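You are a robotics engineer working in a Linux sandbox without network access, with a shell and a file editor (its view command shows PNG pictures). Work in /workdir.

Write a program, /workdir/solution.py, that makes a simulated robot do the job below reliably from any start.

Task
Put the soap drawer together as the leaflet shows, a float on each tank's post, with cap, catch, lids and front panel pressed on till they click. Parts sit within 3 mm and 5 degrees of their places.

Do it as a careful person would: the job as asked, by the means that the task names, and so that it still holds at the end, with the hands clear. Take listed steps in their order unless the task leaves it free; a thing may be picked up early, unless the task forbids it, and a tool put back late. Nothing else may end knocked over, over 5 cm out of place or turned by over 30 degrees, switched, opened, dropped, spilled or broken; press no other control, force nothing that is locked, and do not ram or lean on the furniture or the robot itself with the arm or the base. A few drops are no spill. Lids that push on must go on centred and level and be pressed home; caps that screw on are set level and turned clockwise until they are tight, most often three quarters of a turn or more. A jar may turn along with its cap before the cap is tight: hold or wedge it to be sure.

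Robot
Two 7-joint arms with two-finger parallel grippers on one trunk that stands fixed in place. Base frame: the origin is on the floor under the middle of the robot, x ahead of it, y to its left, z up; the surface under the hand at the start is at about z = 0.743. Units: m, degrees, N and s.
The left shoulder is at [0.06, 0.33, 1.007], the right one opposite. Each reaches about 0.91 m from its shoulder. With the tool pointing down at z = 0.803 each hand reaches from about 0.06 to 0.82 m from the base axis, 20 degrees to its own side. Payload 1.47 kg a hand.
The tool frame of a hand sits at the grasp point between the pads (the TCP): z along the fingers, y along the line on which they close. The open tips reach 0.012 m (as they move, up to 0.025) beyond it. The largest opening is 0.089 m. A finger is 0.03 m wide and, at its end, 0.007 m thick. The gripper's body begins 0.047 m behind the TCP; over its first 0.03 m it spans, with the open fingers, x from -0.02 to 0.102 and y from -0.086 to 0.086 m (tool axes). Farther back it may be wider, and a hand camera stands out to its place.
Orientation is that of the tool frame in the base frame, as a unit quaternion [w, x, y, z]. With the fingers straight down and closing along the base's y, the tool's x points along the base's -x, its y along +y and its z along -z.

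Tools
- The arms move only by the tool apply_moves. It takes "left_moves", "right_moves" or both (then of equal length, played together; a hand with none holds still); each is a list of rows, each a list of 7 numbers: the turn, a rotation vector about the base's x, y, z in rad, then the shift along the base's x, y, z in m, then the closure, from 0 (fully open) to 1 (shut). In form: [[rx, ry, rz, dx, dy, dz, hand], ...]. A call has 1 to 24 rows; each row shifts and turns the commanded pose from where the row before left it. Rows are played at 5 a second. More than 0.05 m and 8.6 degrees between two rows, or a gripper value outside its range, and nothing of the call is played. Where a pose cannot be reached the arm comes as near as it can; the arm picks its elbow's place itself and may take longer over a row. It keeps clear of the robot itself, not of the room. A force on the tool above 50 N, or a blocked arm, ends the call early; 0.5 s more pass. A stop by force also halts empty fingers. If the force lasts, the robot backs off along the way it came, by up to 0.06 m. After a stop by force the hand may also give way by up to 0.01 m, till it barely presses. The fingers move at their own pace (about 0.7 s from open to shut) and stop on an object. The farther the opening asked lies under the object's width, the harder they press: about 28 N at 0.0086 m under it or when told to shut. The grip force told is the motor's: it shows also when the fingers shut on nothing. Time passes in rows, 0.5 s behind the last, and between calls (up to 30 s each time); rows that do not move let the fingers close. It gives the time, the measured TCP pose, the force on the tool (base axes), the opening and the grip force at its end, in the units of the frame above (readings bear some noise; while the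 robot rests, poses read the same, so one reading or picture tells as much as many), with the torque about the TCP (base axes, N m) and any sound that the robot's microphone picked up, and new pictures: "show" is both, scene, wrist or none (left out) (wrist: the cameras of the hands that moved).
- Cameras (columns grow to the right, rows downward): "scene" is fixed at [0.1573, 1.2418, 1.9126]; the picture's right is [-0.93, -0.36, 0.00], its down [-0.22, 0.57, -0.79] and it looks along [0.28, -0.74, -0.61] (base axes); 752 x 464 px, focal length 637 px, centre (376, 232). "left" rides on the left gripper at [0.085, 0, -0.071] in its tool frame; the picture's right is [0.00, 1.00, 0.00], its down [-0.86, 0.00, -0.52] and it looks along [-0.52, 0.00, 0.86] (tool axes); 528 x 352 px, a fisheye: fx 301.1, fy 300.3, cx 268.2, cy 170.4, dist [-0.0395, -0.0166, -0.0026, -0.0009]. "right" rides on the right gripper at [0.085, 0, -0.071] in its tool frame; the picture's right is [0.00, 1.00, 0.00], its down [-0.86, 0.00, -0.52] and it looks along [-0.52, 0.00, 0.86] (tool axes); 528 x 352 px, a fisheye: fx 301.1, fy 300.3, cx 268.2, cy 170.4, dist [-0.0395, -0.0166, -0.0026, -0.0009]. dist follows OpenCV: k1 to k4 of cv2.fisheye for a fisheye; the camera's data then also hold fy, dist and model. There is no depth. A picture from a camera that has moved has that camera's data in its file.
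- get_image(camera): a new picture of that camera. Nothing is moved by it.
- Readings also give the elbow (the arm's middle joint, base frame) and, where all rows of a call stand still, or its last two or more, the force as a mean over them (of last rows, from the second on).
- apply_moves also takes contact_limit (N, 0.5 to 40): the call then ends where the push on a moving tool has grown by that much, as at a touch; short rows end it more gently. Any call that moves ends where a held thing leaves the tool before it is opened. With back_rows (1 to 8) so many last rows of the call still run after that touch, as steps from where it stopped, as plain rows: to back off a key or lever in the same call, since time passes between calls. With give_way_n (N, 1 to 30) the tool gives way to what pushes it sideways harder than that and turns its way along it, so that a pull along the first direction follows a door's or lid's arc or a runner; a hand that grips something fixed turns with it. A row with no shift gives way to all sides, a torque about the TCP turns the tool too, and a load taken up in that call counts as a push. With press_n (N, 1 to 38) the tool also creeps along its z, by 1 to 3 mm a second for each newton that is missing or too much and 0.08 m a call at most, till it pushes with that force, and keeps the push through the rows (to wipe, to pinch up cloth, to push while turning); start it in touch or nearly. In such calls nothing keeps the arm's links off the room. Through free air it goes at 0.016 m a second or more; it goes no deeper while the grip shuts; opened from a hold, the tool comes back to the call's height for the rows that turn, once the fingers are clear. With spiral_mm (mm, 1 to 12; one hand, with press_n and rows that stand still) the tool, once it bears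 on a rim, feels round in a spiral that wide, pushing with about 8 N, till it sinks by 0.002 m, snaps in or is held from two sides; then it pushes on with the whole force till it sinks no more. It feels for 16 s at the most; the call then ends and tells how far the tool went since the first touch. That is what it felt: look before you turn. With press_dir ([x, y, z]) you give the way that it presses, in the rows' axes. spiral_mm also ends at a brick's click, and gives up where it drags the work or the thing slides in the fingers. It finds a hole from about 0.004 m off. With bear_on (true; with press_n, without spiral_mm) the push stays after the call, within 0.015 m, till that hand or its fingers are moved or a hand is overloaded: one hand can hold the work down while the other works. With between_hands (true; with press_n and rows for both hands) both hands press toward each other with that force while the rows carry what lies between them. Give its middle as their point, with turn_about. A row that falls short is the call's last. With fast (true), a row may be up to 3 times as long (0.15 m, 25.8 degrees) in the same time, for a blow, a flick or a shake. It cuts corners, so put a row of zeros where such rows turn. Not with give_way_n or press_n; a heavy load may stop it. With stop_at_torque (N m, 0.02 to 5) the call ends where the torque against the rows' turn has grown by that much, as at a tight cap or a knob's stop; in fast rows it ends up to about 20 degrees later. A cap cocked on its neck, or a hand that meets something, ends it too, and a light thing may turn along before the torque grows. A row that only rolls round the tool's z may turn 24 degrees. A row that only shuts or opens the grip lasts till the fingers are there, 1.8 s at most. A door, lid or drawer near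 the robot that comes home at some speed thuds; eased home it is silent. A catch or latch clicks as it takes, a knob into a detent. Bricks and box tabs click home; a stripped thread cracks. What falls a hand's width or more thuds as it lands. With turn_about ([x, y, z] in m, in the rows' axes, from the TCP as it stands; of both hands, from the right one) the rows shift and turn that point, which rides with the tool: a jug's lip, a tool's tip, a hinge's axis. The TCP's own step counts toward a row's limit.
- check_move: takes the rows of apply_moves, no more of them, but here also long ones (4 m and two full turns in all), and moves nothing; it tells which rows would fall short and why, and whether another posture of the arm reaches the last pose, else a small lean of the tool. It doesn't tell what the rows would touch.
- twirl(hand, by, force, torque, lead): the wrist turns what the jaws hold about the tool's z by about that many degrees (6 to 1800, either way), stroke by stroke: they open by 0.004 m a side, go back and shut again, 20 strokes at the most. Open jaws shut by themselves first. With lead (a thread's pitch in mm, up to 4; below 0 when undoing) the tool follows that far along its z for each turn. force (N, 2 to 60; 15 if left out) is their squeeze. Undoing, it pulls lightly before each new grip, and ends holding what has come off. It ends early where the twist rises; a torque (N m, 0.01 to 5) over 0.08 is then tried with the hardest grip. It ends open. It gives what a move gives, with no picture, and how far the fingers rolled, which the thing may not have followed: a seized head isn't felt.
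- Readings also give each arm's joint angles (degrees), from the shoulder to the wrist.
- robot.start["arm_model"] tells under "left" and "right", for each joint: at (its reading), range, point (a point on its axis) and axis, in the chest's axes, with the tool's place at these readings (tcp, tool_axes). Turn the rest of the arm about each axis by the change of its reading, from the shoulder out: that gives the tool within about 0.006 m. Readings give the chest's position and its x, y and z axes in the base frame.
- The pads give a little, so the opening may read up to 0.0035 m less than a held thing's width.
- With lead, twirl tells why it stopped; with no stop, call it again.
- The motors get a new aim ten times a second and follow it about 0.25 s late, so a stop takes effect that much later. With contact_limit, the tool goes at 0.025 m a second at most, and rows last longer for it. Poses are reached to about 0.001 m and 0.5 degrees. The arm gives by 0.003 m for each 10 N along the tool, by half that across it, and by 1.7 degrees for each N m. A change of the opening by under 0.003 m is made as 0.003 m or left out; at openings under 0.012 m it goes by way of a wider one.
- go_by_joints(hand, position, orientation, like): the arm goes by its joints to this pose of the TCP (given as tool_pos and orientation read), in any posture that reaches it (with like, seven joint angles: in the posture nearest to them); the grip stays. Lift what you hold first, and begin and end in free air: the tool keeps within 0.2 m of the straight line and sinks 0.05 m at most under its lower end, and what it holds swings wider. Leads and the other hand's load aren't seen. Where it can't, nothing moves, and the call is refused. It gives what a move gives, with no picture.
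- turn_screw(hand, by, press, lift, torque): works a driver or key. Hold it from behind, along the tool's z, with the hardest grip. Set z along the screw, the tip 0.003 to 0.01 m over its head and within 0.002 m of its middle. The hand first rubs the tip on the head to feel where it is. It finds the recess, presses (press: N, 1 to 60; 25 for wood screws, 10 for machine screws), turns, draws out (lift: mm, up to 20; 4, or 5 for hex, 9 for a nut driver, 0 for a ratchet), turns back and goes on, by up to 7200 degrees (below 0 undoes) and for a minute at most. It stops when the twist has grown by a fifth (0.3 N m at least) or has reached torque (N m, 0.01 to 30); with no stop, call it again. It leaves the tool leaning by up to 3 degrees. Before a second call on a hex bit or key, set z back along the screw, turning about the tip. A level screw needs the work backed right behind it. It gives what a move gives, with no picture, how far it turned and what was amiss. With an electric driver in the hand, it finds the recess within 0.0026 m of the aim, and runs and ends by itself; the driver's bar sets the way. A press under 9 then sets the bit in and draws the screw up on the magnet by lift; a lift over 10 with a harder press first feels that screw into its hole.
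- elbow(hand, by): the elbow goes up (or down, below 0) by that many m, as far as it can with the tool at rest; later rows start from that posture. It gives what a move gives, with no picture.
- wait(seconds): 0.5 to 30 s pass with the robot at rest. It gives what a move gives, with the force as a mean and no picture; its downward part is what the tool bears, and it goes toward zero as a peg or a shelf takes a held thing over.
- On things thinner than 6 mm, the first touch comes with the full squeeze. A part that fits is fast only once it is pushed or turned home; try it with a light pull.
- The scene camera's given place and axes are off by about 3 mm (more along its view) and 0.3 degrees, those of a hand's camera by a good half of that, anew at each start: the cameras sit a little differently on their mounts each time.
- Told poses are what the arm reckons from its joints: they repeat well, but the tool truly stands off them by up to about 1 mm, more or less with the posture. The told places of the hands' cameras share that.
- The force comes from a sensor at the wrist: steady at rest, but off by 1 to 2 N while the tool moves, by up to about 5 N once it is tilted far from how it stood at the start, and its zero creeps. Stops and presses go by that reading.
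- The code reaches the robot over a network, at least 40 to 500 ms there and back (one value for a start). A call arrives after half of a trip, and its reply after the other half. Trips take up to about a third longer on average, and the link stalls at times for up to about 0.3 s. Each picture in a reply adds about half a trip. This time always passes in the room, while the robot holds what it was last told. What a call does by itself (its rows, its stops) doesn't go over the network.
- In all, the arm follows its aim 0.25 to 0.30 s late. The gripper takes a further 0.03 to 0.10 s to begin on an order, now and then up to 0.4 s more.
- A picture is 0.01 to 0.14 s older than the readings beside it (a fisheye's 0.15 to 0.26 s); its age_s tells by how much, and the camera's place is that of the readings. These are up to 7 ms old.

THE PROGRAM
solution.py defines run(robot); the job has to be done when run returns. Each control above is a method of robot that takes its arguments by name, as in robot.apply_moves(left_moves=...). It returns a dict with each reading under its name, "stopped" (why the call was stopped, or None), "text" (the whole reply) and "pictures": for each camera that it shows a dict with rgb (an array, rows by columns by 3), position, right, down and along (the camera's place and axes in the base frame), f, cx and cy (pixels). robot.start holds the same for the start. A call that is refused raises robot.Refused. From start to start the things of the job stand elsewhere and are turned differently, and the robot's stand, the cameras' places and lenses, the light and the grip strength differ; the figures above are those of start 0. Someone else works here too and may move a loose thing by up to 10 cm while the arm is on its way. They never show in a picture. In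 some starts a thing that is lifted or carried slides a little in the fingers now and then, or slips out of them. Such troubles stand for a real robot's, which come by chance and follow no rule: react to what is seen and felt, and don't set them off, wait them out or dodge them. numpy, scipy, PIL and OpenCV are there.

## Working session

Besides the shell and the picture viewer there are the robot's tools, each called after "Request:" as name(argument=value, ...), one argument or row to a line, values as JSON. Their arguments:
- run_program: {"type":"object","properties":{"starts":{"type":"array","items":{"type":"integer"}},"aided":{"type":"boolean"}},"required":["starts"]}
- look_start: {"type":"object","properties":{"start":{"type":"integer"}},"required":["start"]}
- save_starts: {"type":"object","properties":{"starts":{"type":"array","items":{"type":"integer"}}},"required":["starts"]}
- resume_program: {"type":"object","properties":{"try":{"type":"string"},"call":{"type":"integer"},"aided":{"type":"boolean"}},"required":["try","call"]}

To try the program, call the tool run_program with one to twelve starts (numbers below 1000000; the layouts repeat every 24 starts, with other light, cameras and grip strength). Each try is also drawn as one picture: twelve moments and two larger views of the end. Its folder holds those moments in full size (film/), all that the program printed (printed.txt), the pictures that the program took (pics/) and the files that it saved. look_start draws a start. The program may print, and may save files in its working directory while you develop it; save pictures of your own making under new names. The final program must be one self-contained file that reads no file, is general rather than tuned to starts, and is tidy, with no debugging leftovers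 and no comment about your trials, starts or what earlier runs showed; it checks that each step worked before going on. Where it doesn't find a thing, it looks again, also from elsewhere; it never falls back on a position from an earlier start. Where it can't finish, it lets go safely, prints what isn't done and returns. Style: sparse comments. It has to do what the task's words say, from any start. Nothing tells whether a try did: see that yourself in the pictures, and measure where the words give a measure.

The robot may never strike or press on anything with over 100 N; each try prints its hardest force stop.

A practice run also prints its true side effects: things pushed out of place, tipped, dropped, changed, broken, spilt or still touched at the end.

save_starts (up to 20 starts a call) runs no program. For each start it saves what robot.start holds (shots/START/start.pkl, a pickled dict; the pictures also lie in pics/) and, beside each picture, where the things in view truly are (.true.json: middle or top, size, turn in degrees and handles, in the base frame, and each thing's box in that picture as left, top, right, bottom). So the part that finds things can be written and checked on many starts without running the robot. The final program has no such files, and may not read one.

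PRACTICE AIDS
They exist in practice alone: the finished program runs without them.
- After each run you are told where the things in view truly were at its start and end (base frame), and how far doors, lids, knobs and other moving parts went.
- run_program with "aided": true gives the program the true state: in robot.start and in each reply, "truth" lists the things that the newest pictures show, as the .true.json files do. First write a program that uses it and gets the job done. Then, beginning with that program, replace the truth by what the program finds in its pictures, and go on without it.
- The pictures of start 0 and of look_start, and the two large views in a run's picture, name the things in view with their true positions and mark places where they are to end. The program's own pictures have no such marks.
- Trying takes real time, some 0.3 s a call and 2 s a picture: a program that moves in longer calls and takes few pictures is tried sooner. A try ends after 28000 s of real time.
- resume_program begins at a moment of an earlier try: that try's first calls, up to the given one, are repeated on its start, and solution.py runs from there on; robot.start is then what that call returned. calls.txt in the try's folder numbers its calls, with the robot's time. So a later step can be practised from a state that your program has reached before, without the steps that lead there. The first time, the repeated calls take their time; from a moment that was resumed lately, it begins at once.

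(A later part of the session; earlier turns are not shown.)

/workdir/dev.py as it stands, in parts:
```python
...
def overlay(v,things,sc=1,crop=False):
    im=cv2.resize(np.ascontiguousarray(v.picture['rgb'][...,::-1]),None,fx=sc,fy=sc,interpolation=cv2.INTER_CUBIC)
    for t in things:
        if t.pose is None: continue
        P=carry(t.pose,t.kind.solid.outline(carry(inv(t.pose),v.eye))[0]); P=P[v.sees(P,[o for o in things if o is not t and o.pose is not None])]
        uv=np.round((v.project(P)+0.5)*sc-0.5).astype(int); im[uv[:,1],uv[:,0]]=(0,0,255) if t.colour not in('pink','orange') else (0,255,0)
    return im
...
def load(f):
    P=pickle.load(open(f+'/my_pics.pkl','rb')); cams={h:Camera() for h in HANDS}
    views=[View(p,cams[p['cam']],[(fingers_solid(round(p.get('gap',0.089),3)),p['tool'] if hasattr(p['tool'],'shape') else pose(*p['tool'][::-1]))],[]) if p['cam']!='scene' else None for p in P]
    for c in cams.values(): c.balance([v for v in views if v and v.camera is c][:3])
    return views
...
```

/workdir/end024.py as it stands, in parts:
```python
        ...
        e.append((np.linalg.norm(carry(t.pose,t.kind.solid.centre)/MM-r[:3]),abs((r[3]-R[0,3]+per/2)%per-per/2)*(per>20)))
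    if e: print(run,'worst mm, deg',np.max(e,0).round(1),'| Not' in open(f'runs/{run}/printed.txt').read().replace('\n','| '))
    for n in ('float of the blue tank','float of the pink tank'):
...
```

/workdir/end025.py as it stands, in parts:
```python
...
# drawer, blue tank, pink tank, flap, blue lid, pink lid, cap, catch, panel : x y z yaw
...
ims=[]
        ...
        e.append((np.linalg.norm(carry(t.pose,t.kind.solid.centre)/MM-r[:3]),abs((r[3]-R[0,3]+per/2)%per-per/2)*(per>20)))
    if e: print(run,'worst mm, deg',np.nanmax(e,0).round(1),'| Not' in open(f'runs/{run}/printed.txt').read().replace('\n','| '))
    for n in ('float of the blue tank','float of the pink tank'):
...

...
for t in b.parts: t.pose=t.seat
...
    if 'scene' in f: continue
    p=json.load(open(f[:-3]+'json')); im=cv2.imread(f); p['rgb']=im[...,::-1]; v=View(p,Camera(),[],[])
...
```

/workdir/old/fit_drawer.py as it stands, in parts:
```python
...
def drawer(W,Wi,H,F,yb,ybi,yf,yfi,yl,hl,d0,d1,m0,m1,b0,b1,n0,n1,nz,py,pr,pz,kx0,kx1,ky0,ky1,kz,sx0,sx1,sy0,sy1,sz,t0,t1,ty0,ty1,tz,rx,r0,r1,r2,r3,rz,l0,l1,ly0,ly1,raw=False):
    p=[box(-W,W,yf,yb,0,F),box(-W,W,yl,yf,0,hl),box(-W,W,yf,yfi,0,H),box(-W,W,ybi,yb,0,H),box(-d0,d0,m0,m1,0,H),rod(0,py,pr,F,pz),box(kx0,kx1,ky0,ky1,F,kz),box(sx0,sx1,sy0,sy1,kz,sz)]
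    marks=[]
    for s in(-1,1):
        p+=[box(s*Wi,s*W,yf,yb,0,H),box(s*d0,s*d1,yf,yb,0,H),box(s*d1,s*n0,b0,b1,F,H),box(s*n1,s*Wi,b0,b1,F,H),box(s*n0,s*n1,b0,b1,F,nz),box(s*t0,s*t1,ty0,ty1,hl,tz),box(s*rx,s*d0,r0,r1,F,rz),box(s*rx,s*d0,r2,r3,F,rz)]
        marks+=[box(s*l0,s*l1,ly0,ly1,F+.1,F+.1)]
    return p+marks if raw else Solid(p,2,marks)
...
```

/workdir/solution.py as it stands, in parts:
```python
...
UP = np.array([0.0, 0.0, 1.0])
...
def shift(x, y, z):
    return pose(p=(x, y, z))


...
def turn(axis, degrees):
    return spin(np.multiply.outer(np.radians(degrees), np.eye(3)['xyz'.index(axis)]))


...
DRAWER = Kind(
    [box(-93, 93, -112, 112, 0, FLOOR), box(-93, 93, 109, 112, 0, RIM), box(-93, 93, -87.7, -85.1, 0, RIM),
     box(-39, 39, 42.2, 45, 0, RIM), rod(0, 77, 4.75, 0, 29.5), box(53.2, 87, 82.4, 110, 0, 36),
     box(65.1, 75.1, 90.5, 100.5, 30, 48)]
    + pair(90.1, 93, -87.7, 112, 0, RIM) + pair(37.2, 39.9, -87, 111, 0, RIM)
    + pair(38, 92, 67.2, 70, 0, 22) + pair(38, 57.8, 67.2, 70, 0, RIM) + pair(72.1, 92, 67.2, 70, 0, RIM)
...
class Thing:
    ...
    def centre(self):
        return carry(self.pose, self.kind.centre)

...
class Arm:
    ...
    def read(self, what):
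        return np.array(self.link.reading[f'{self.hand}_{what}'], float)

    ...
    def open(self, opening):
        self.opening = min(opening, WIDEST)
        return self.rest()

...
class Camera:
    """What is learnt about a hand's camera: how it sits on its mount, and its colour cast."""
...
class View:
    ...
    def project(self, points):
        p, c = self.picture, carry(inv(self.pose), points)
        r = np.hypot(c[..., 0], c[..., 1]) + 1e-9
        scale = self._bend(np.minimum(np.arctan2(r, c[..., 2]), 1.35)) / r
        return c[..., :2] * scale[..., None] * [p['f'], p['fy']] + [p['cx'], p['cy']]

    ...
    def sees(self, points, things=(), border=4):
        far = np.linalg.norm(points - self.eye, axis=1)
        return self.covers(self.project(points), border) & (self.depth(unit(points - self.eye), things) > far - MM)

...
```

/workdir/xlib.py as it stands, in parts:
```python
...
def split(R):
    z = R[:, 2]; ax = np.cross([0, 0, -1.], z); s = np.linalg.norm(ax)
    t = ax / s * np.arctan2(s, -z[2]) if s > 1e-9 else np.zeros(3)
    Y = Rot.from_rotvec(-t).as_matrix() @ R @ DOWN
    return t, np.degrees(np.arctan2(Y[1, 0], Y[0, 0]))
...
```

View /workdir/v/a.png

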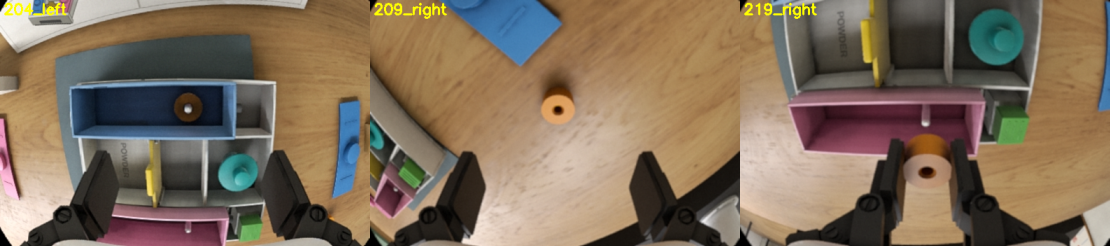

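Request:
run_program(
  starts=[1036,1037,1038,1039,1040,1041,1042,1043,1044,1045,1046,1047],
)

```text
start 1036: the program ran to its end; ended at 562 s after 276 calls; force stops 0; side effects: none; picture: runs/025_start1036/film.png
truly, at the start (base frame, m): soap drawer middle [0.609, -0.078, 0.77], turned -92.0 degrees; blue detergent tank middle [0.562, 0.116, 0.772], turned -73.0 degrees; tank float middle [0.622, 0.316, 0.752], turned 82.0 degrees; pink softener tank middle [0.611, -0.261, 0.772], turned -94.0 degrees; tank float middle [0.497, -0.439, 0.752], turned 118.0 degrees; powder flap middle [0.776, -0.427, 0.777], turned -68.0 degrees; blue tank lid middle [0.624, -0.366, 0.754], turned -94.0 degrees; pink tank lid middle [0.598, 0.208, 0.754], turned -85.0 degrees; siphon cap middle [0.739, -0.266, 0.769], turned 88.0 degrees; release catch middle [0.521, 0.341, 0.753], turned 29.0 degrees; drawer front panel middle [0.723, 0.233, 0.778], turned -80.0 degrees
truly, at the end (base frame, m): soap drawer middle [0.609, -0.078, 0.77], turned -92.0 degrees; blue detergent tank middle [0.607, -0.013, 0.779], turned -91.0 degrees; pink softener tank middle [0.604, -0.143, 0.779], turned -92.0 degrees; powder flap middle [0.601, -0.078, 0.78], turned 88.0 degrees; blue tank lid middle [0.601, -0.013, 0.813], turned 89.0 degrees; pink tank lid middle [0.598, -0.143, 0.813], turned -92.0 degrees; siphon cap middle [0.686, -0.08, 0.776], turned 135.0 degrees; release catch middle [0.702, -0.151, 0.792], turned -91.0 degrees; drawer front panel middle [0.509, -0.076, 0.786], turned -91.0 degrees; slotted rest middle [0.775, -0.427, 0.751], turned -68.0 degrees; pillar candle middle [0.935, 0.478, 0.802], turned -76.0 degrees; trinket dish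 middle [0.964, -0.601, 0.755], turned -100.0 degrees

start 1037: the program ran to its end; ended at 659 s after 279 calls; force stops 0; side effects: none; picture: runs/025_start1037/film.png
truly, at the start (base frame, m): soap drawer middle [0.639, 0.141, 0.761], turned -94.0 degrees; blue detergent tank middle [0.557, 0.325, 0.763], turned -107.0 degrees; tank float middle [0.563, 0.552, 0.743], turned 125.0 degrees; pink softener tank middle [0.581, -0.048, 0.763], turned -94.0 degrees; tank float middle [0.474, -0.248, 0.743], turned 103.0 degrees; powder flap middle [0.667, -0.256, 0.768], turned -103.0 degrees; blue tank lid middle [0.532, -0.123, 0.745], turned -90.0 degrees; pink tank lid middle [0.617, 0.419, 0.745], turned -88.0 degrees; siphon cap middle [0.672, -0.133, 0.752], turned 80.0 degrees; release catch middle [0.665, 0.476, 0.744], turned -97.0 degrees; drawer front panel middle [0.774, 0.416, 0.769], turned -95.0 degrees
truly, at the end (base frame, m): soap drawer middle [0.63, 0.149, 0.761], turned -99.0 degrees; blue detergent tank middle [0.637, 0.214, 0.77], turned -99.0 degrees; pink softener tank middle [0.618, 0.085, 0.77], turned -99.0 degrees; powder flap middle [0.622, 0.15, 0.771], turned -99.0 degrees; blue tank lid middle [0.631, 0.215, 0.804], turned -99.0 degrees; pink tank lid middle [0.612, 0.086, 0.804], turned -99.0 degrees; siphon cap middle [0.706, 0.137, 0.767], turned -108.0 degrees; release catch middle [0.714, 0.065, 0.783], turned -98.0 degrees; drawer front panel middle [0.531, 0.164, 0.777], turned -99.0 degrees; slotted rest middle [0.669, -0.257, 0.742], turned -103.0 degrees; pillar candle middle [0.992, 0.665, 0.793], turned -79.0 degrees

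start 1038: the program ran to its end; ended at 694 s after 348 calls; force stops 0; side effects: none; picture: runs/025_start1038/film.png
truly, at the start (base frame, m): soap drawer middle [0.598, -0.027, 0.776], turned -95.0 degrees; blue detergent tank middle [0.58, 0.165, 0.778], turned -87.0 degrees; tank float middle [0.658, 0.316, 0.758], turned 179.0 degrees; pink softener tank middle [0.505, -0.188, 0.778], turned -109.0 degrees; tank float middle [0.506, -0.381, 0.758], turned 65.0 degrees; powder flap middle [0.712, -0.363, 0.783], turned -128.0 degrees; blue tank lid middle [0.551, -0.317, 0.76], turned -89.0 degrees; pink tank lid middle [0.576, 0.245, 0.76], turned -93.0 degrees; siphon cap middle [0.734, -0.26, 0.767], turned -176.0 degrees; release catch middle [0.678, 0.372, 0.759], turned -105.0 degrees; drawer front panel middle [0.733, 0.268, 0.784], turned -89.0 degrees; slotted rest middle [0.711, -0.362, 0.757], turned -128.0 degrees
truly, at the end (base frame, m): soap drawer middle [0.595, -0.029, 0.776], turned -96.0 degrees; blue detergent tank middle [0.598, 0.035, 0.785], turned -96.0 degrees; pink softener tank middle [0.585, -0.093, 0.785], turned -96.0 degrees; powder flap middle [0.587, -0.028, 0.786], turned 84.0 degrees; blue tank lid middle [0.592, 0.036, 0.819], turned -96.0 degrees; pink tank lid middle [0.579, -0.092, 0.819], turned 84.0 degrees; siphon cap middle [0.672, -0.037, 0.782], turned -6.0 degrees; release catch middle [0.683, -0.109, 0.798], turned -97.0 degrees; drawer front panel middle [0.496, -0.019, 0.792], turned -96.0 degrees; slotted rest middle [0.711, -0.362, 0.757], turned -128.0 degrees; trinket dish middle [0.922, -0.572, 0.761], turned -104.0 degrees; pillar candle middle [0.967, 0.507, 0.808],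 turned -80.0 degrees
Trying again: the fingers missed the release catch.
Trying again: the pink tank slipped out of the fingers.

start 1039: the program ran to its end; ended at 649 s after 317 calls; force stops 0; side effects: none; picture: runs/025_start1039/film.png
truly, at the start (base frame, m): soap drawer middle [0.658, -0.009, 0.767], turned 86.0 degrees; blue detergent tank middle [0.651, 0.189, 0.769], turned -84.0 degrees; tank float middle [0.526, 0.37, 0.749], turned -44.0 degrees; pink softener tank middle [0.631, -0.196, 0.769], turned -83.0 degrees; tank float middle [0.634, -0.262, 0.749], turned 103.0 degrees; powder flap middle [0.764, -0.394, 0.774], turned -51.0 degrees; blue tank lid middle [0.749, -0.276, 0.751], turned -82.0 degrees; pink tank lid middle [0.579, 0.269, 0.751], turned -97.0 degrees; siphon cap middle [0.813, -0.198, 0.766], turned 82.0 degrees; release catch middle [0.713, 0.395, 0.75], turned 26.0 degrees; drawer front panel middle [0.775, 0.353, 0.775], turned -87.0 degrees
truly, at the end (base frame, m): soap drawer middle [0.662, -0.002, 0.767], turned 85.0 degrees; blue detergent tank middle [0.66, -0.067, 0.776], turned 85.0 degrees; pink softener tank middle [0.67, 0.063, 0.776], turned 85.0 degrees; powder flap middle [0.67, -0.003, 0.777], turned 85.0 degrees; blue tank lid middle [0.666, -0.068, 0.81], turned -95.0 degrees; pink tank lid middle [0.676, 0.062, 0.81], turned -95.0 degrees; siphon cap middle [0.585, 0.004, 0.773], turned -143.0 degrees; release catch middle [0.572, 0.075, 0.789], turned -94.0 degrees; drawer front panel middle [0.761, -0.01, 0.783], turned 85.0 degrees; slotted rest middle [0.764, -0.394, 0.748], turned -51.0 degrees; pillar candle middle [0.962, 0.595, 0.8], turned -72.0 degrees

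start 1040: the program ran to its end; ended at 550 s after 283 calls; force stops 0; side effects: none; picture: runs/025_start1040/film.png
truly, at the start (base frame, m): soap drawer middle [0.637, 0.09, 0.773], turned -83.0 degrees; blue detergent tank middle [0.57, 0.254, 0.775], turned -84.0 degrees; tank float middle [0.448, 0.425, 0.755], turned 9.0 degrees; pink softener tank middle [0.645, -0.108, 0.775], turned -82.0 degrees; tank float middle [0.589, -0.298, 0.755], turned 83.0 degrees; powder flap middle [0.694, -0.296, 0.78], turned -71.0 degrees; blue tank lid middle [0.637, -0.198, 0.757], turned -78.0 degrees; pink tank lid middle [0.606, 0.381, 0.757], turned -90.0 degrees; siphon cap middle [0.845, -0.103, 0.772], turned 89.0 degrees; release catch middle [0.683, 0.501, 0.756], turned -85.0 degrees; drawer front panel middle [0.731, 0.372, 0.781], turned -81.0 degrees
truly, at the end (base frame, m): soap drawer middle [0.638, 0.099, 0.773], turned -84.0 degrees; blue detergent tank middle [0.629, 0.164, 0.782], turned -84.0 degrees; pink softener tank middle [0.641, 0.034, 0.782], turned -84.0 degrees; powder flap middle [0.63, 0.098, 0.783], turned 96.0 degrees; blue tank lid middle [0.623, 0.163, 0.816], turned -84.0 degrees; pink tank lid middle [0.635, 0.034, 0.816], turned 96.0 degrees; siphon cap middle [0.715, 0.106, 0.779], turned 87.0 degrees; release catch middle [0.74, 0.038, 0.795], turned -84.0 degrees; drawer front panel middle [0.538, 0.089, 0.789], turned -85.0 degrees; pillar candle middle [0.915, 0.666, 0.805], turned -71.0 degrees; slotted rest middle [0.692, -0.297, 0.754], turned -71.0 degrees

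start 1041: the program ran to its end; ended at 776 s after 375 calls; force stops 0; side effects: none; picture: runs/025_start1041/film.png
truly, at the start (base frame, m): soap drawer middle [0.695, -0.027, 0.777], turned 168.0 degrees; blue detergent tank middle [0.662, 0.184, 0.779], turned -100.0 degrees; tank float middle [0.727, 0.385, 0.759], turned 96.0 degrees; pink softener tank middle [0.619, -0.204, 0.779], turned -93.0 degrees; tank float middle [0.493, -0.382, 0.759], turned -16.0 degrees; powder flap middle [0.777, -0.417, 0.784], turned -86.0 degrees; blue tank lid middle [0.619, -0.293, 0.761], turned -81.0 degrees; pink tank lid middle [0.704, 0.27, 0.761], turned -110.0 degrees; siphon cap middle [0.749, -0.288, 0.776], turned 81.0 degrees; release catch middle [0.589, 0.303, 0.76], turned 121.0 degrees; drawer front panel middle [0.866, 0.23, 0.785], turned -86.0 degrees
truly, at the end (base frame, m): soap drawer middle [0.694, -0.027, 0.777], turned 167.0 degrees; blue detergent tank middle [0.758, -0.039, 0.786], turned 167.0 degrees; pink softener tank middle [0.632, -0.01, 0.786], turned 167.0 degrees; powder flap middle [0.696, -0.019, 0.787], turned -13.0 degrees; blue tank lid middle [0.759, -0.033, 0.82], turned -13.0 degrees; pink tank lid middle [0.633, -0.004, 0.82], turned 167.0 degrees; siphon cap middle [0.677, -0.102, 0.783], turned 63.0 degrees; release catch middle [0.605, -0.105, 0.799], turned 168.0 degrees; drawer front panel middle [0.716, 0.071, 0.793], turned 167.0 degrees; slotted rest middle [0.775, -0.417, 0.758], turned -86.0 degrees; trinket dish middle [0.975, -0.575, 0.762], turned -108.0 degrees
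Trying again: the float of the blue tank slipped out of the fingers.
Trying again: the fingers missed the front panel.

start 1042: the program ran to its end; ended at 596 s after 305 calls; force stops 0; side effects: none; picture: runs/025_start1042/film.png
truly, at the start (base frame, m): soap drawer middle [0.591, 0.143, 0.777], turned 1.0 degrees; blue detergent tank middle [0.555, 0.311, 0.779], turned -84.0 degrees; tank float middle [0.536, 0.509, 0.759], turned 115.0 degrees; pink softener tank middle [0.511, -0.067, 0.779], turned -117.0 degrees; tank float middle [0.587, -0.273, 0.759], turned 59.0 degrees; powder flap middle [0.723, -0.212, 0.784], turned -82.0 degrees; blue tank lid middle [0.531, -0.194, 0.761], turned -89.0 degrees; pink tank lid middle [0.512, 0.41, 0.761], turned -84.0 degrees; siphon cap middle [0.706, -0.108, 0.776], turned 86.0 degrees; release catch middle [0.65, 0.413, 0.76], turned -112.0 degrees; drawer front panel middle [0.723, 0.374, 0.785], turned -93.0 degrees; slotted rest middle [0.721, -0.213, 0.758], turned -82.0 degrees
truly, at the end (base frame, m): soap drawer middle [0.59, 0.143, 0.777], turned 1.0 degrees; blue detergent tank middle [0.525, 0.139, 0.786], turned 1.0 degrees; pink softener tank middle [0.655, 0.142, 0.786], turned 1.0 degrees; powder flap middle [0.591, 0.135, 0.787], turned -179.0 degrees; blue tank lid middle [0.525, 0.133, 0.82], turned -179.0 degrees; pink tank lid middle [0.655, 0.136, 0.82], turned -179.0 degrees; siphon cap middle [0.589, 0.22, 0.783], turned 63.0 degrees; release catch middle [0.658, 0.24, 0.799], turned 1.0 degrees; drawer front panel middle [0.592, 0.043, 0.793], turned 1.0 degrees; pillar candle middle [0.947, 0.646, 0.809], turned -78.0 degrees; trinket dish middle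 [0.939, -0.434, 0.762], turned -102.0 degrees; slotted rest middle [0.721, -0.213, 0.758], turned -80.0 degrees

start 1043: the program ran to its end; ended at 647 s after 299 calls; force stops 0; side effects: none; picture: runs/025_start1043/film.png
truly, at the start (base frame, m): soap drawer middle [0.665, -0.025, 0.767], turned -96.0 degrees; blue detergent tank middle [0.604, 0.166, 0.769], turned -74.0 degrees; tank float middle [0.588, 0.408, 0.749], turned -77.0 degrees; pink softener tank middle [0.576, -0.198, 0.769], turned -101.0 degrees; tank float middle [0.466, -0.349, 0.749], turned 2.0 degrees; powder flap middle [0.758, -0.394, 0.774], turned -83.0 degrees; blue tank lid middle [0.591, -0.283, 0.751], turned -103.0 degrees; pink tank lid middle [0.685, 0.263, 0.751], turned 93.0 degrees; siphon cap middle [0.74, -0.208, 0.766], turned 89.0 degrees; release catch middle [0.733, 0.356, 0.75], turned -112.0 degrees; drawer front panel middle [0.832, 0.259, 0.775], turned -85.0 degrees
truly, at the end (base frame, m): soap drawer middle [0.656, -0.027, 0.767], turned -100.0 degrees; blue detergent tank middle [0.664, 0.037, 0.776], turned -100.0 degrees; pink softener tank middle [0.642, -0.091, 0.776], turned -100.0 degrees; powder flap middle [0.648, -0.026, 0.777], turned 81.0 degrees; blue tank lid middle [0.658, 0.038, 0.81], turned -100.0 degrees; pink tank lid middle [0.636, -0.09, 0.81], turned 80.0 degrees; siphon cap middle [0.732, -0.04, 0.773], turned 36.0 degrees; release catch middle [0.739, -0.112, 0.789], turned -99.0 degrees; drawer front panel middle [0.558, -0.01, 0.783], turned -100.0 degrees; slotted rest middle [0.756, -0.394, 0.748], turned -83.0 degrees; trinket dish middle [0.949, -0.597, 0.752], turned -108.0 degrees
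Trying again: the fingers missed the pink lid.

start 1044: the program ran to its end; ended at 580 s after 288 calls; force stops 0; side effects: none; picture: runs/025_start1044/film.png
truly, at the start (base frame, m): soap drawer middle [0.63, 0.11, 0.769], turned -89.0 degrees; blue detergent tank middle [0.594, 0.291, 0.771], turned -94.0 degrees; tank float middle [0.659, 0.482, 0.751], turned 81.0 degrees; pink softener tank middle [0.593, -0.094, 0.771], turned -100.0 degrees; tank float middle [0.498, -0.298, 0.751], turned 54.0 degrees; powder flap middle [0.805, -0.257, 0.776], turned -96.0 degrees; blue tank lid middle [0.583, -0.19, 0.753], turned -86.0 degrees; pink tank lid middle [0.513, 0.376, 0.753], turned -84.0 degrees; siphon cap middle [0.782, -0.118, 0.768], turned 91.0 degrees; release catch middle [0.601, 0.448, 0.752], turned -93.0 degrees; drawer front panel middle [0.739, 0.356, 0.777], turned -89.0 degrees
truly, at the end (base frame, m): soap drawer middle [0.623, 0.122, 0.769], turned -93.0 degrees; blue detergent tank middle [0.624, 0.187, 0.778], turned -93.0 degrees; pink softener tank middle [0.617, 0.057, 0.778], turned -93.0 degrees; powder flap middle [0.615, 0.122, 0.779], turned -93.0 degrees; blue tank lid middle [0.618, 0.187, 0.812], turned -94.0 degrees; pink tank lid middle [0.611, 0.057, 0.812], turned 87.0 degrees; siphon cap middle [0.7, 0.117, 0.775], turned 71.0 degrees; release catch middle [0.715, 0.046, 0.791], turned -93.0 degrees; drawer front panel middle [0.523, 0.127, 0.785], turned -93.0 degrees; pillar candle middle [0.963, 0.638, 0.801], turned -77.0 degrees

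start 1045: the program ran to its end; ended at 681 s after 335 calls; force stops 0; side effects: none; picture: runs/025_start1045/film.png
truly, at the start (base frame, m): soap drawer middle [0.647, 0.036, 0.769], turned -32.0 degrees; blue detergent tank middle [0.582, 0.223, 0.771], turned -86.0 degrees; tank float middle [0.489, 0.301, 0.751], turned -95.0 degrees; pink softener tank middle [0.629, -0.166, 0.771], turned -95.0 degrees; tank float middle [0.629, -0.382, 0.751], turned 120.0 degrees; powder flap middle [0.724, -0.369, 0.776], turned -55.0 degrees; blue tank lid middle [0.636, -0.252, 0.753], turned -91.0 degrees; pink tank lid middle [0.6, 0.315, 0.753], turned -76.0 degrees; siphon cap middle [0.789, -0.231, 0.768], turned 128.0 degrees; release catch middle [0.629, 0.383, 0.752], turned -85.0 degrees; drawer front panel middle [0.742, 0.358, 0.777], turned -97.0 degrees; slotted rest middle [0.722, -0.37, 0.75], turned -55.0 degrees
truly, at the end (base frame, m): soap drawer middle [0.646, 0.038, 0.769], turned -33.0 degrees; blue detergent tank middle [0.589, 0.071, 0.778], turned -33.0 degrees; pink softener tank middle [0.698, 0.0, 0.778], turned -33.0 degrees; powder flap middle [0.642, 0.032, 0.779], turned -33.0 degrees; blue tank lid middle [0.585, 0.066, 0.812], turned -33.0 degrees; pink tank lid middle [0.695, -0.005, 0.812], turned 147.0 degrees; siphon cap middle [0.687, 0.103, 0.775], turned 121.0 degrees; release catch middle [0.756, 0.081, 0.791], turned 147.0 degrees; drawer front panel middle [0.591, -0.046, 0.785], turned -33.0 degrees; slotted rest middle [0.723, -0.37, 0.75], turned -55.0 degrees; pillar candle middle [0.948, 0.594, 0.801], turned -75.0 degrees
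Trying again: the fingers missed the siphon cap.
Trying again: the blue tank is not where it was.

start 1046: the program ran to its end; ended at 842 s after 360 calls; force stops 0; side effects: none; picture: runs/025_start1046/film.png
truly, at the start (base frame, m): soap drawer middle [0.657, 0.019, 0.763], turned -83.0 degrees; blue detergent tank middle [0.552, 0.199, 0.765], turned -84.0 degrees; tank float middle [0.453, 0.283, 0.745], turned 71.0 degrees; pink softener tank middle [0.569, -0.173, 0.765], turned -102.0 degrees; tank float middle [0.71, -0.358, 0.745], turned 108.0 degrees; powder flap middle [0.835, -0.313, 0.77], turned -103.0 degrees; blue tank lid middle [0.628, -0.283, 0.747], turned -63.0 degrees; pink tank lid middle [0.602, 0.286, 0.747], turned -80.0 degrees; siphon cap middle [0.794, -0.202, 0.762], turned 95.0 degrees; release catch middle [0.616, 0.397, 0.746], turned 150.0 degrees; drawer front panel middle [0.755, 0.347, 0.746], turned -79.0 degrees
truly, at the end (base frame, m): soap drawer middle [0.654, 0.02, 0.763], turned -83.0 degrees; blue detergent tank middle [0.643, 0.084, 0.772], turned -83.0 degrees; pink softener tank middle [0.659, -0.045, 0.772], turned -83.0 degrees; powder flap middle [0.646, 0.019, 0.773], turned -83.0 degrees; blue tank lid middle [0.637, 0.083, 0.806], turned -83.0 degrees; pink tank lid middle [0.653, -0.046, 0.806], turned -83.0 degrees; siphon cap middle [0.73, 0.029, 0.769], turned 98.0 degrees; drawer front panel middle [0.554, 0.008, 0.779], turned -83.0 degrees; pillar candle middle [0.94, 0.585, 0.795], turned -71.0 degrees
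Trying again: the blue tank slipped out of the fingers.
Trying again: the float of the blue tank slipped out of the fingers.

start 1047: the program ran to its end; ended at 518 s after 282 calls; force stops 0; side effects: none; picture: runs/025_start1047/film.png
truly, at the start (base frame, m): soap drawer middle [0.614, 0.058, 0.774], turned -91.0 degrees; blue detergent tank middle [0.581, 0.228, 0.776], turned -93.0 degrees; tank float middle [0.682, 0.435, 0.756], turned 83.0 degrees; pink softener tank middle [0.546, -0.121, 0.776], turned -85.0 degrees; tank float middle [0.449, -0.325, 0.756], turned 69.0 degrees; powder flap middle [0.674, -0.356, 0.781], turned -96.0 degrees; blue tank lid middle [0.579, -0.21, 0.758], turned -94.0 degrees; pink tank lid middle [0.564, 0.336, 0.758], turned -120.0 degrees; siphon cap middle [0.704, -0.213, 0.773], turned 80.0 degrees; release catch middle [0.673, 0.329, 0.757], turned -74.0 degrees; drawer front panel middle [0.772, 0.339, 0.782], turned -112.0 degrees; slotted rest middle [0.672, -0.355, 0.755], turned -96.0 degrees
truly, at the end (base frame, m): soap drawer middle [0.614, 0.058, 0.774], turned -91.0 degrees; blue detergent tank middle [0.613, 0.123, 0.783], turned -91.0 degrees; pink softener tank middle [0.61, -0.007, 0.783], turned -91.0 degrees; powder flap middle [0.607, 0.058, 0.784], turned 89.0 degrees; blue tank lid middle [0.607, 0.123, 0.817], turned -91.0 degrees; pink tank lid middle [0.604, -0.007, 0.817], turned -91.0 degrees; siphon cap middle [0.691, 0.057, 0.78], turned -2.0 degrees; release catch middle [0.709, -0.014, 0.796], turned -91.0 degrees; drawer front panel middle [0.514, 0.059, 0.79], turned -91.0 degrees; slotted rest middle [0.673, -0.355, 0.755], turned -96.0 degrees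; pillar candle middle [0.963, 0.593, 0.806], turned -79.0 degrees; trinket dish middle [0.949, -0.487, 0.759], turned -103.0 degrees
```

```bash
cd /workdir && python3 - <<'E'
s=open('end024.py').read()
D='''025_start1036 609 -78 770 -92|607 -13 779 -91|604 -143 779 -92|601 -78 780 88|601 -13 813 89|598 -143 813 -92|686 -80 776 0|702 -151 792 -91|509 -76 786 -91
025_start1037 630 149 761 -99|637 214 770 -99|618 85 770 -99|622 150 771 -99|631 215 804 -99|612 86 804 -99|706 137 767 0|714 65 783 -98|531 164 777 -99
025_start1038 595 -29 776 -96|598 35 785 -96|585 -93 785 -96|587 -28 786 84|592 36 819 -96|579 -92 819 84|672 -37 782 0|683 -109 798 -97|496 -19 792 -96
025_start1039 662 -2 767 85|660 -67 776 85|670 63 776 85|670 -3 777 85|666 -68 810 -95|676 62 810 -95|585 4 773 0|572 75 789 -94|761 -10 783 85
025_start1040 638 99 773 -84|629 164 782 -84|641 34 782 -84|630 98 783 96|623 163 816 -84|635 34 816 96|715 106 779 0|740 38 795 -84|538 89 789 -85
025_start1041 694 -27 777 167|758 -39 786 167|632 -10 786 167|696 -19 787 -13|759 -33 820 -13|633 -4 820 167|677 -102 783 0|605 -105 799 168|716 71 793 167
025_start1042 590 143 777 1|525 139 786 1|655 142 786 1|591 135 787 -179|525 133 820 -179|655 136 820 -179|589 220 783 0|658 240 799 1|592 43 793 1
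025_start1043 656 -27 767 -100|664 37 776 -100|642 -91 776 -100|648 -26 777 81|658 38 810 -100|636 -90 810 80|732 -40 773 0|739 -112 789 -99|558 -10 783 -100
025_start1044 623 122 769 -93|624 187 778 -93|617 57 778 -93|615 122 779 -93|618 187 812 -94|611 57 812 87|700 117 775 0|715 46 791 -93|523 127 785 -93
025_start1045 646 38 769 -33|589 71 778 -33|698 0 778 -33|642 32 779 -33|585 66 812 -33|695 -5 812 147|687 103 775 0|756 81 791 147|591 -46 785 -33
025_start1046 654 20 763 -83|643 84 772 -83|659 -45 772 -83|646 19 773 -83|637 83 806 -83|653 -46 806 -83|730 29 769 0|nan nan nan nan|554 8 779 -83
025_start1047 614 58 774 -91|613 123 783 -91|610 -7 783 -91|607 58 784 89|607 123 817 -91|604 -7 817 -91|691 57 780 0|709 -14 796 -91|514 59 790 -91'''
a,_,b=s.split("'''")
s=a+"'''"+D+"'''"+b.replace('np.max(e,0)','np.nanmax(e,0)')
s+='''
b.drawer.pose=shift(.654,.020,.763)@turn('z',-83)@shift(*-DRAWER.solid.centre)
for t in b.parts: t.pose=t.seat
t=by['release catch']; out=[]
for f in sorted(glob.glob('runs/025_start1046/pics/*.png'))[::-1]:
    if 'scene' in f: continue
    p=json.load(open(f[:-3]+'json')); im=cv2.imread(f); p['rgb']=im[...,::-1]; v=View(p,Camera(),[],[])
    if v.sees(t.centre[None]+0.011*UP,[o for o in b.parts if o is not t],20)[0] and len(out)<5:
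        c=cv2.getRectSubPix(overlay(v,[t],3),(280,280),tuple(map(float,v.project(t.centre)*3+1))); cv2.putText(c,f.split('/')[-1][:3],(3,15),0,0.5,(0,255,255),1); out.append(c)
cv2.imwrite('v/b.png',np.hstack(out))
'''
open('end025.py','w').write(s)
E
rm -f v/a.png v/b.png; python3 end025.py; ls runs/025_start1046/pics | tail -1; md5sum solution.py runs/025_start1047/solution.py; cat runs/02[45]_*/printed.txt | sed -E 's/the (float of the )?(blue|pink|siphon|release|powder|front) [a-z]+/X/' | sort | uniq -c; grep -l slipped runs/02[45]_*/printed.txt | wc -l
```

```text
025_start1036 worst mm, deg [1.5 1. ] False
025_start1037 worst mm, deg [1.1 1. ] False
025_start1038 worst mm, deg [1.3 1. ] False
025_start1039 worst mm, deg [1.6 1. ] False
025_start1040 worst mm, deg [1.4 1. ] False
025_start1041 worst mm, deg [1.2 1. ] False
025_start1042 worst mm, deg [1. 0.] False
025_start1043 worst mm, deg [1.4 1. ] False
025_start1044 worst mm, deg [1.2 1. ] False
025_start1045 worst mm, deg [1.7 0. ] False
025_start1046 worst mm, deg [1. 0.] False
025_start1047 worst mm, deg [0.9 0. ] False
407_right.png
03f9b5d551507449827727e4f2bf8f5b  solution.py
03f9b5d551507449827727e4f2bf8f5b  runs/025_start1047/solution.py
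      1 Trying again: X is not in its place.
      2 Trying again: X is not where it was.
      9 Trying again: X slipped out of the fingers.
      1 Trying again: the fingers met something at X.
      6 Trying again: the fingers missed X.
7
```

View /workdir/v/a.png

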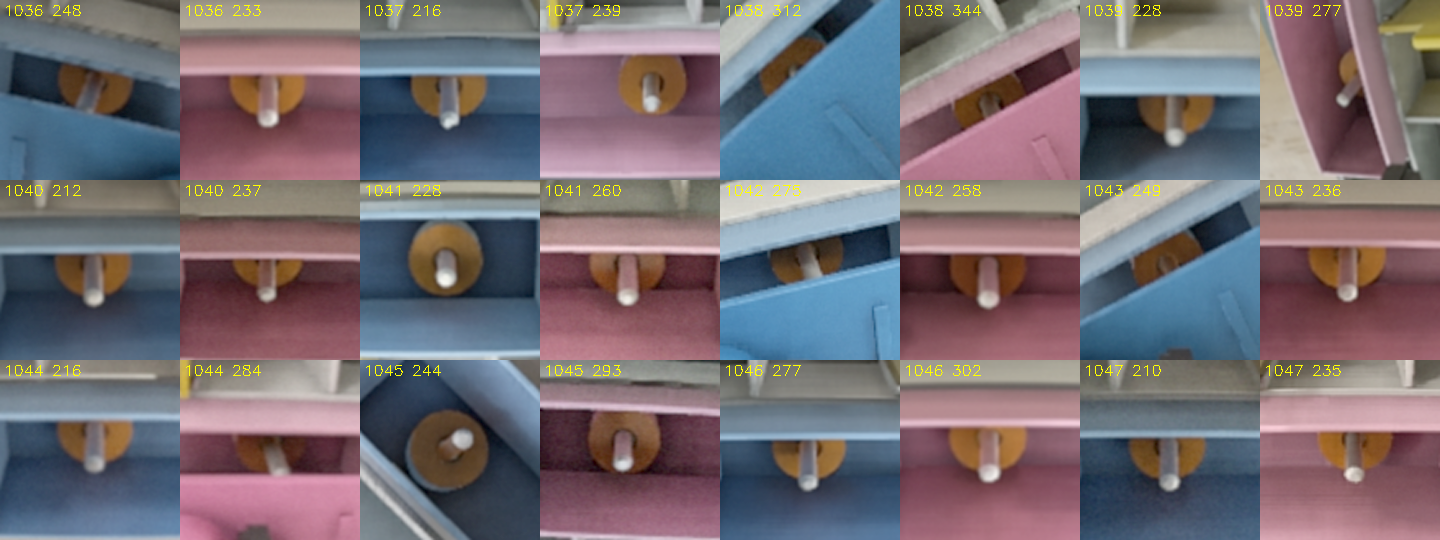

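View /workdir/v/b.png

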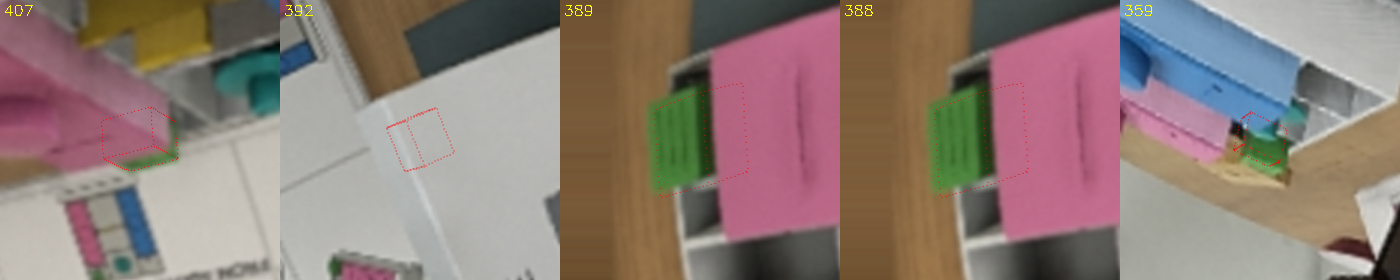

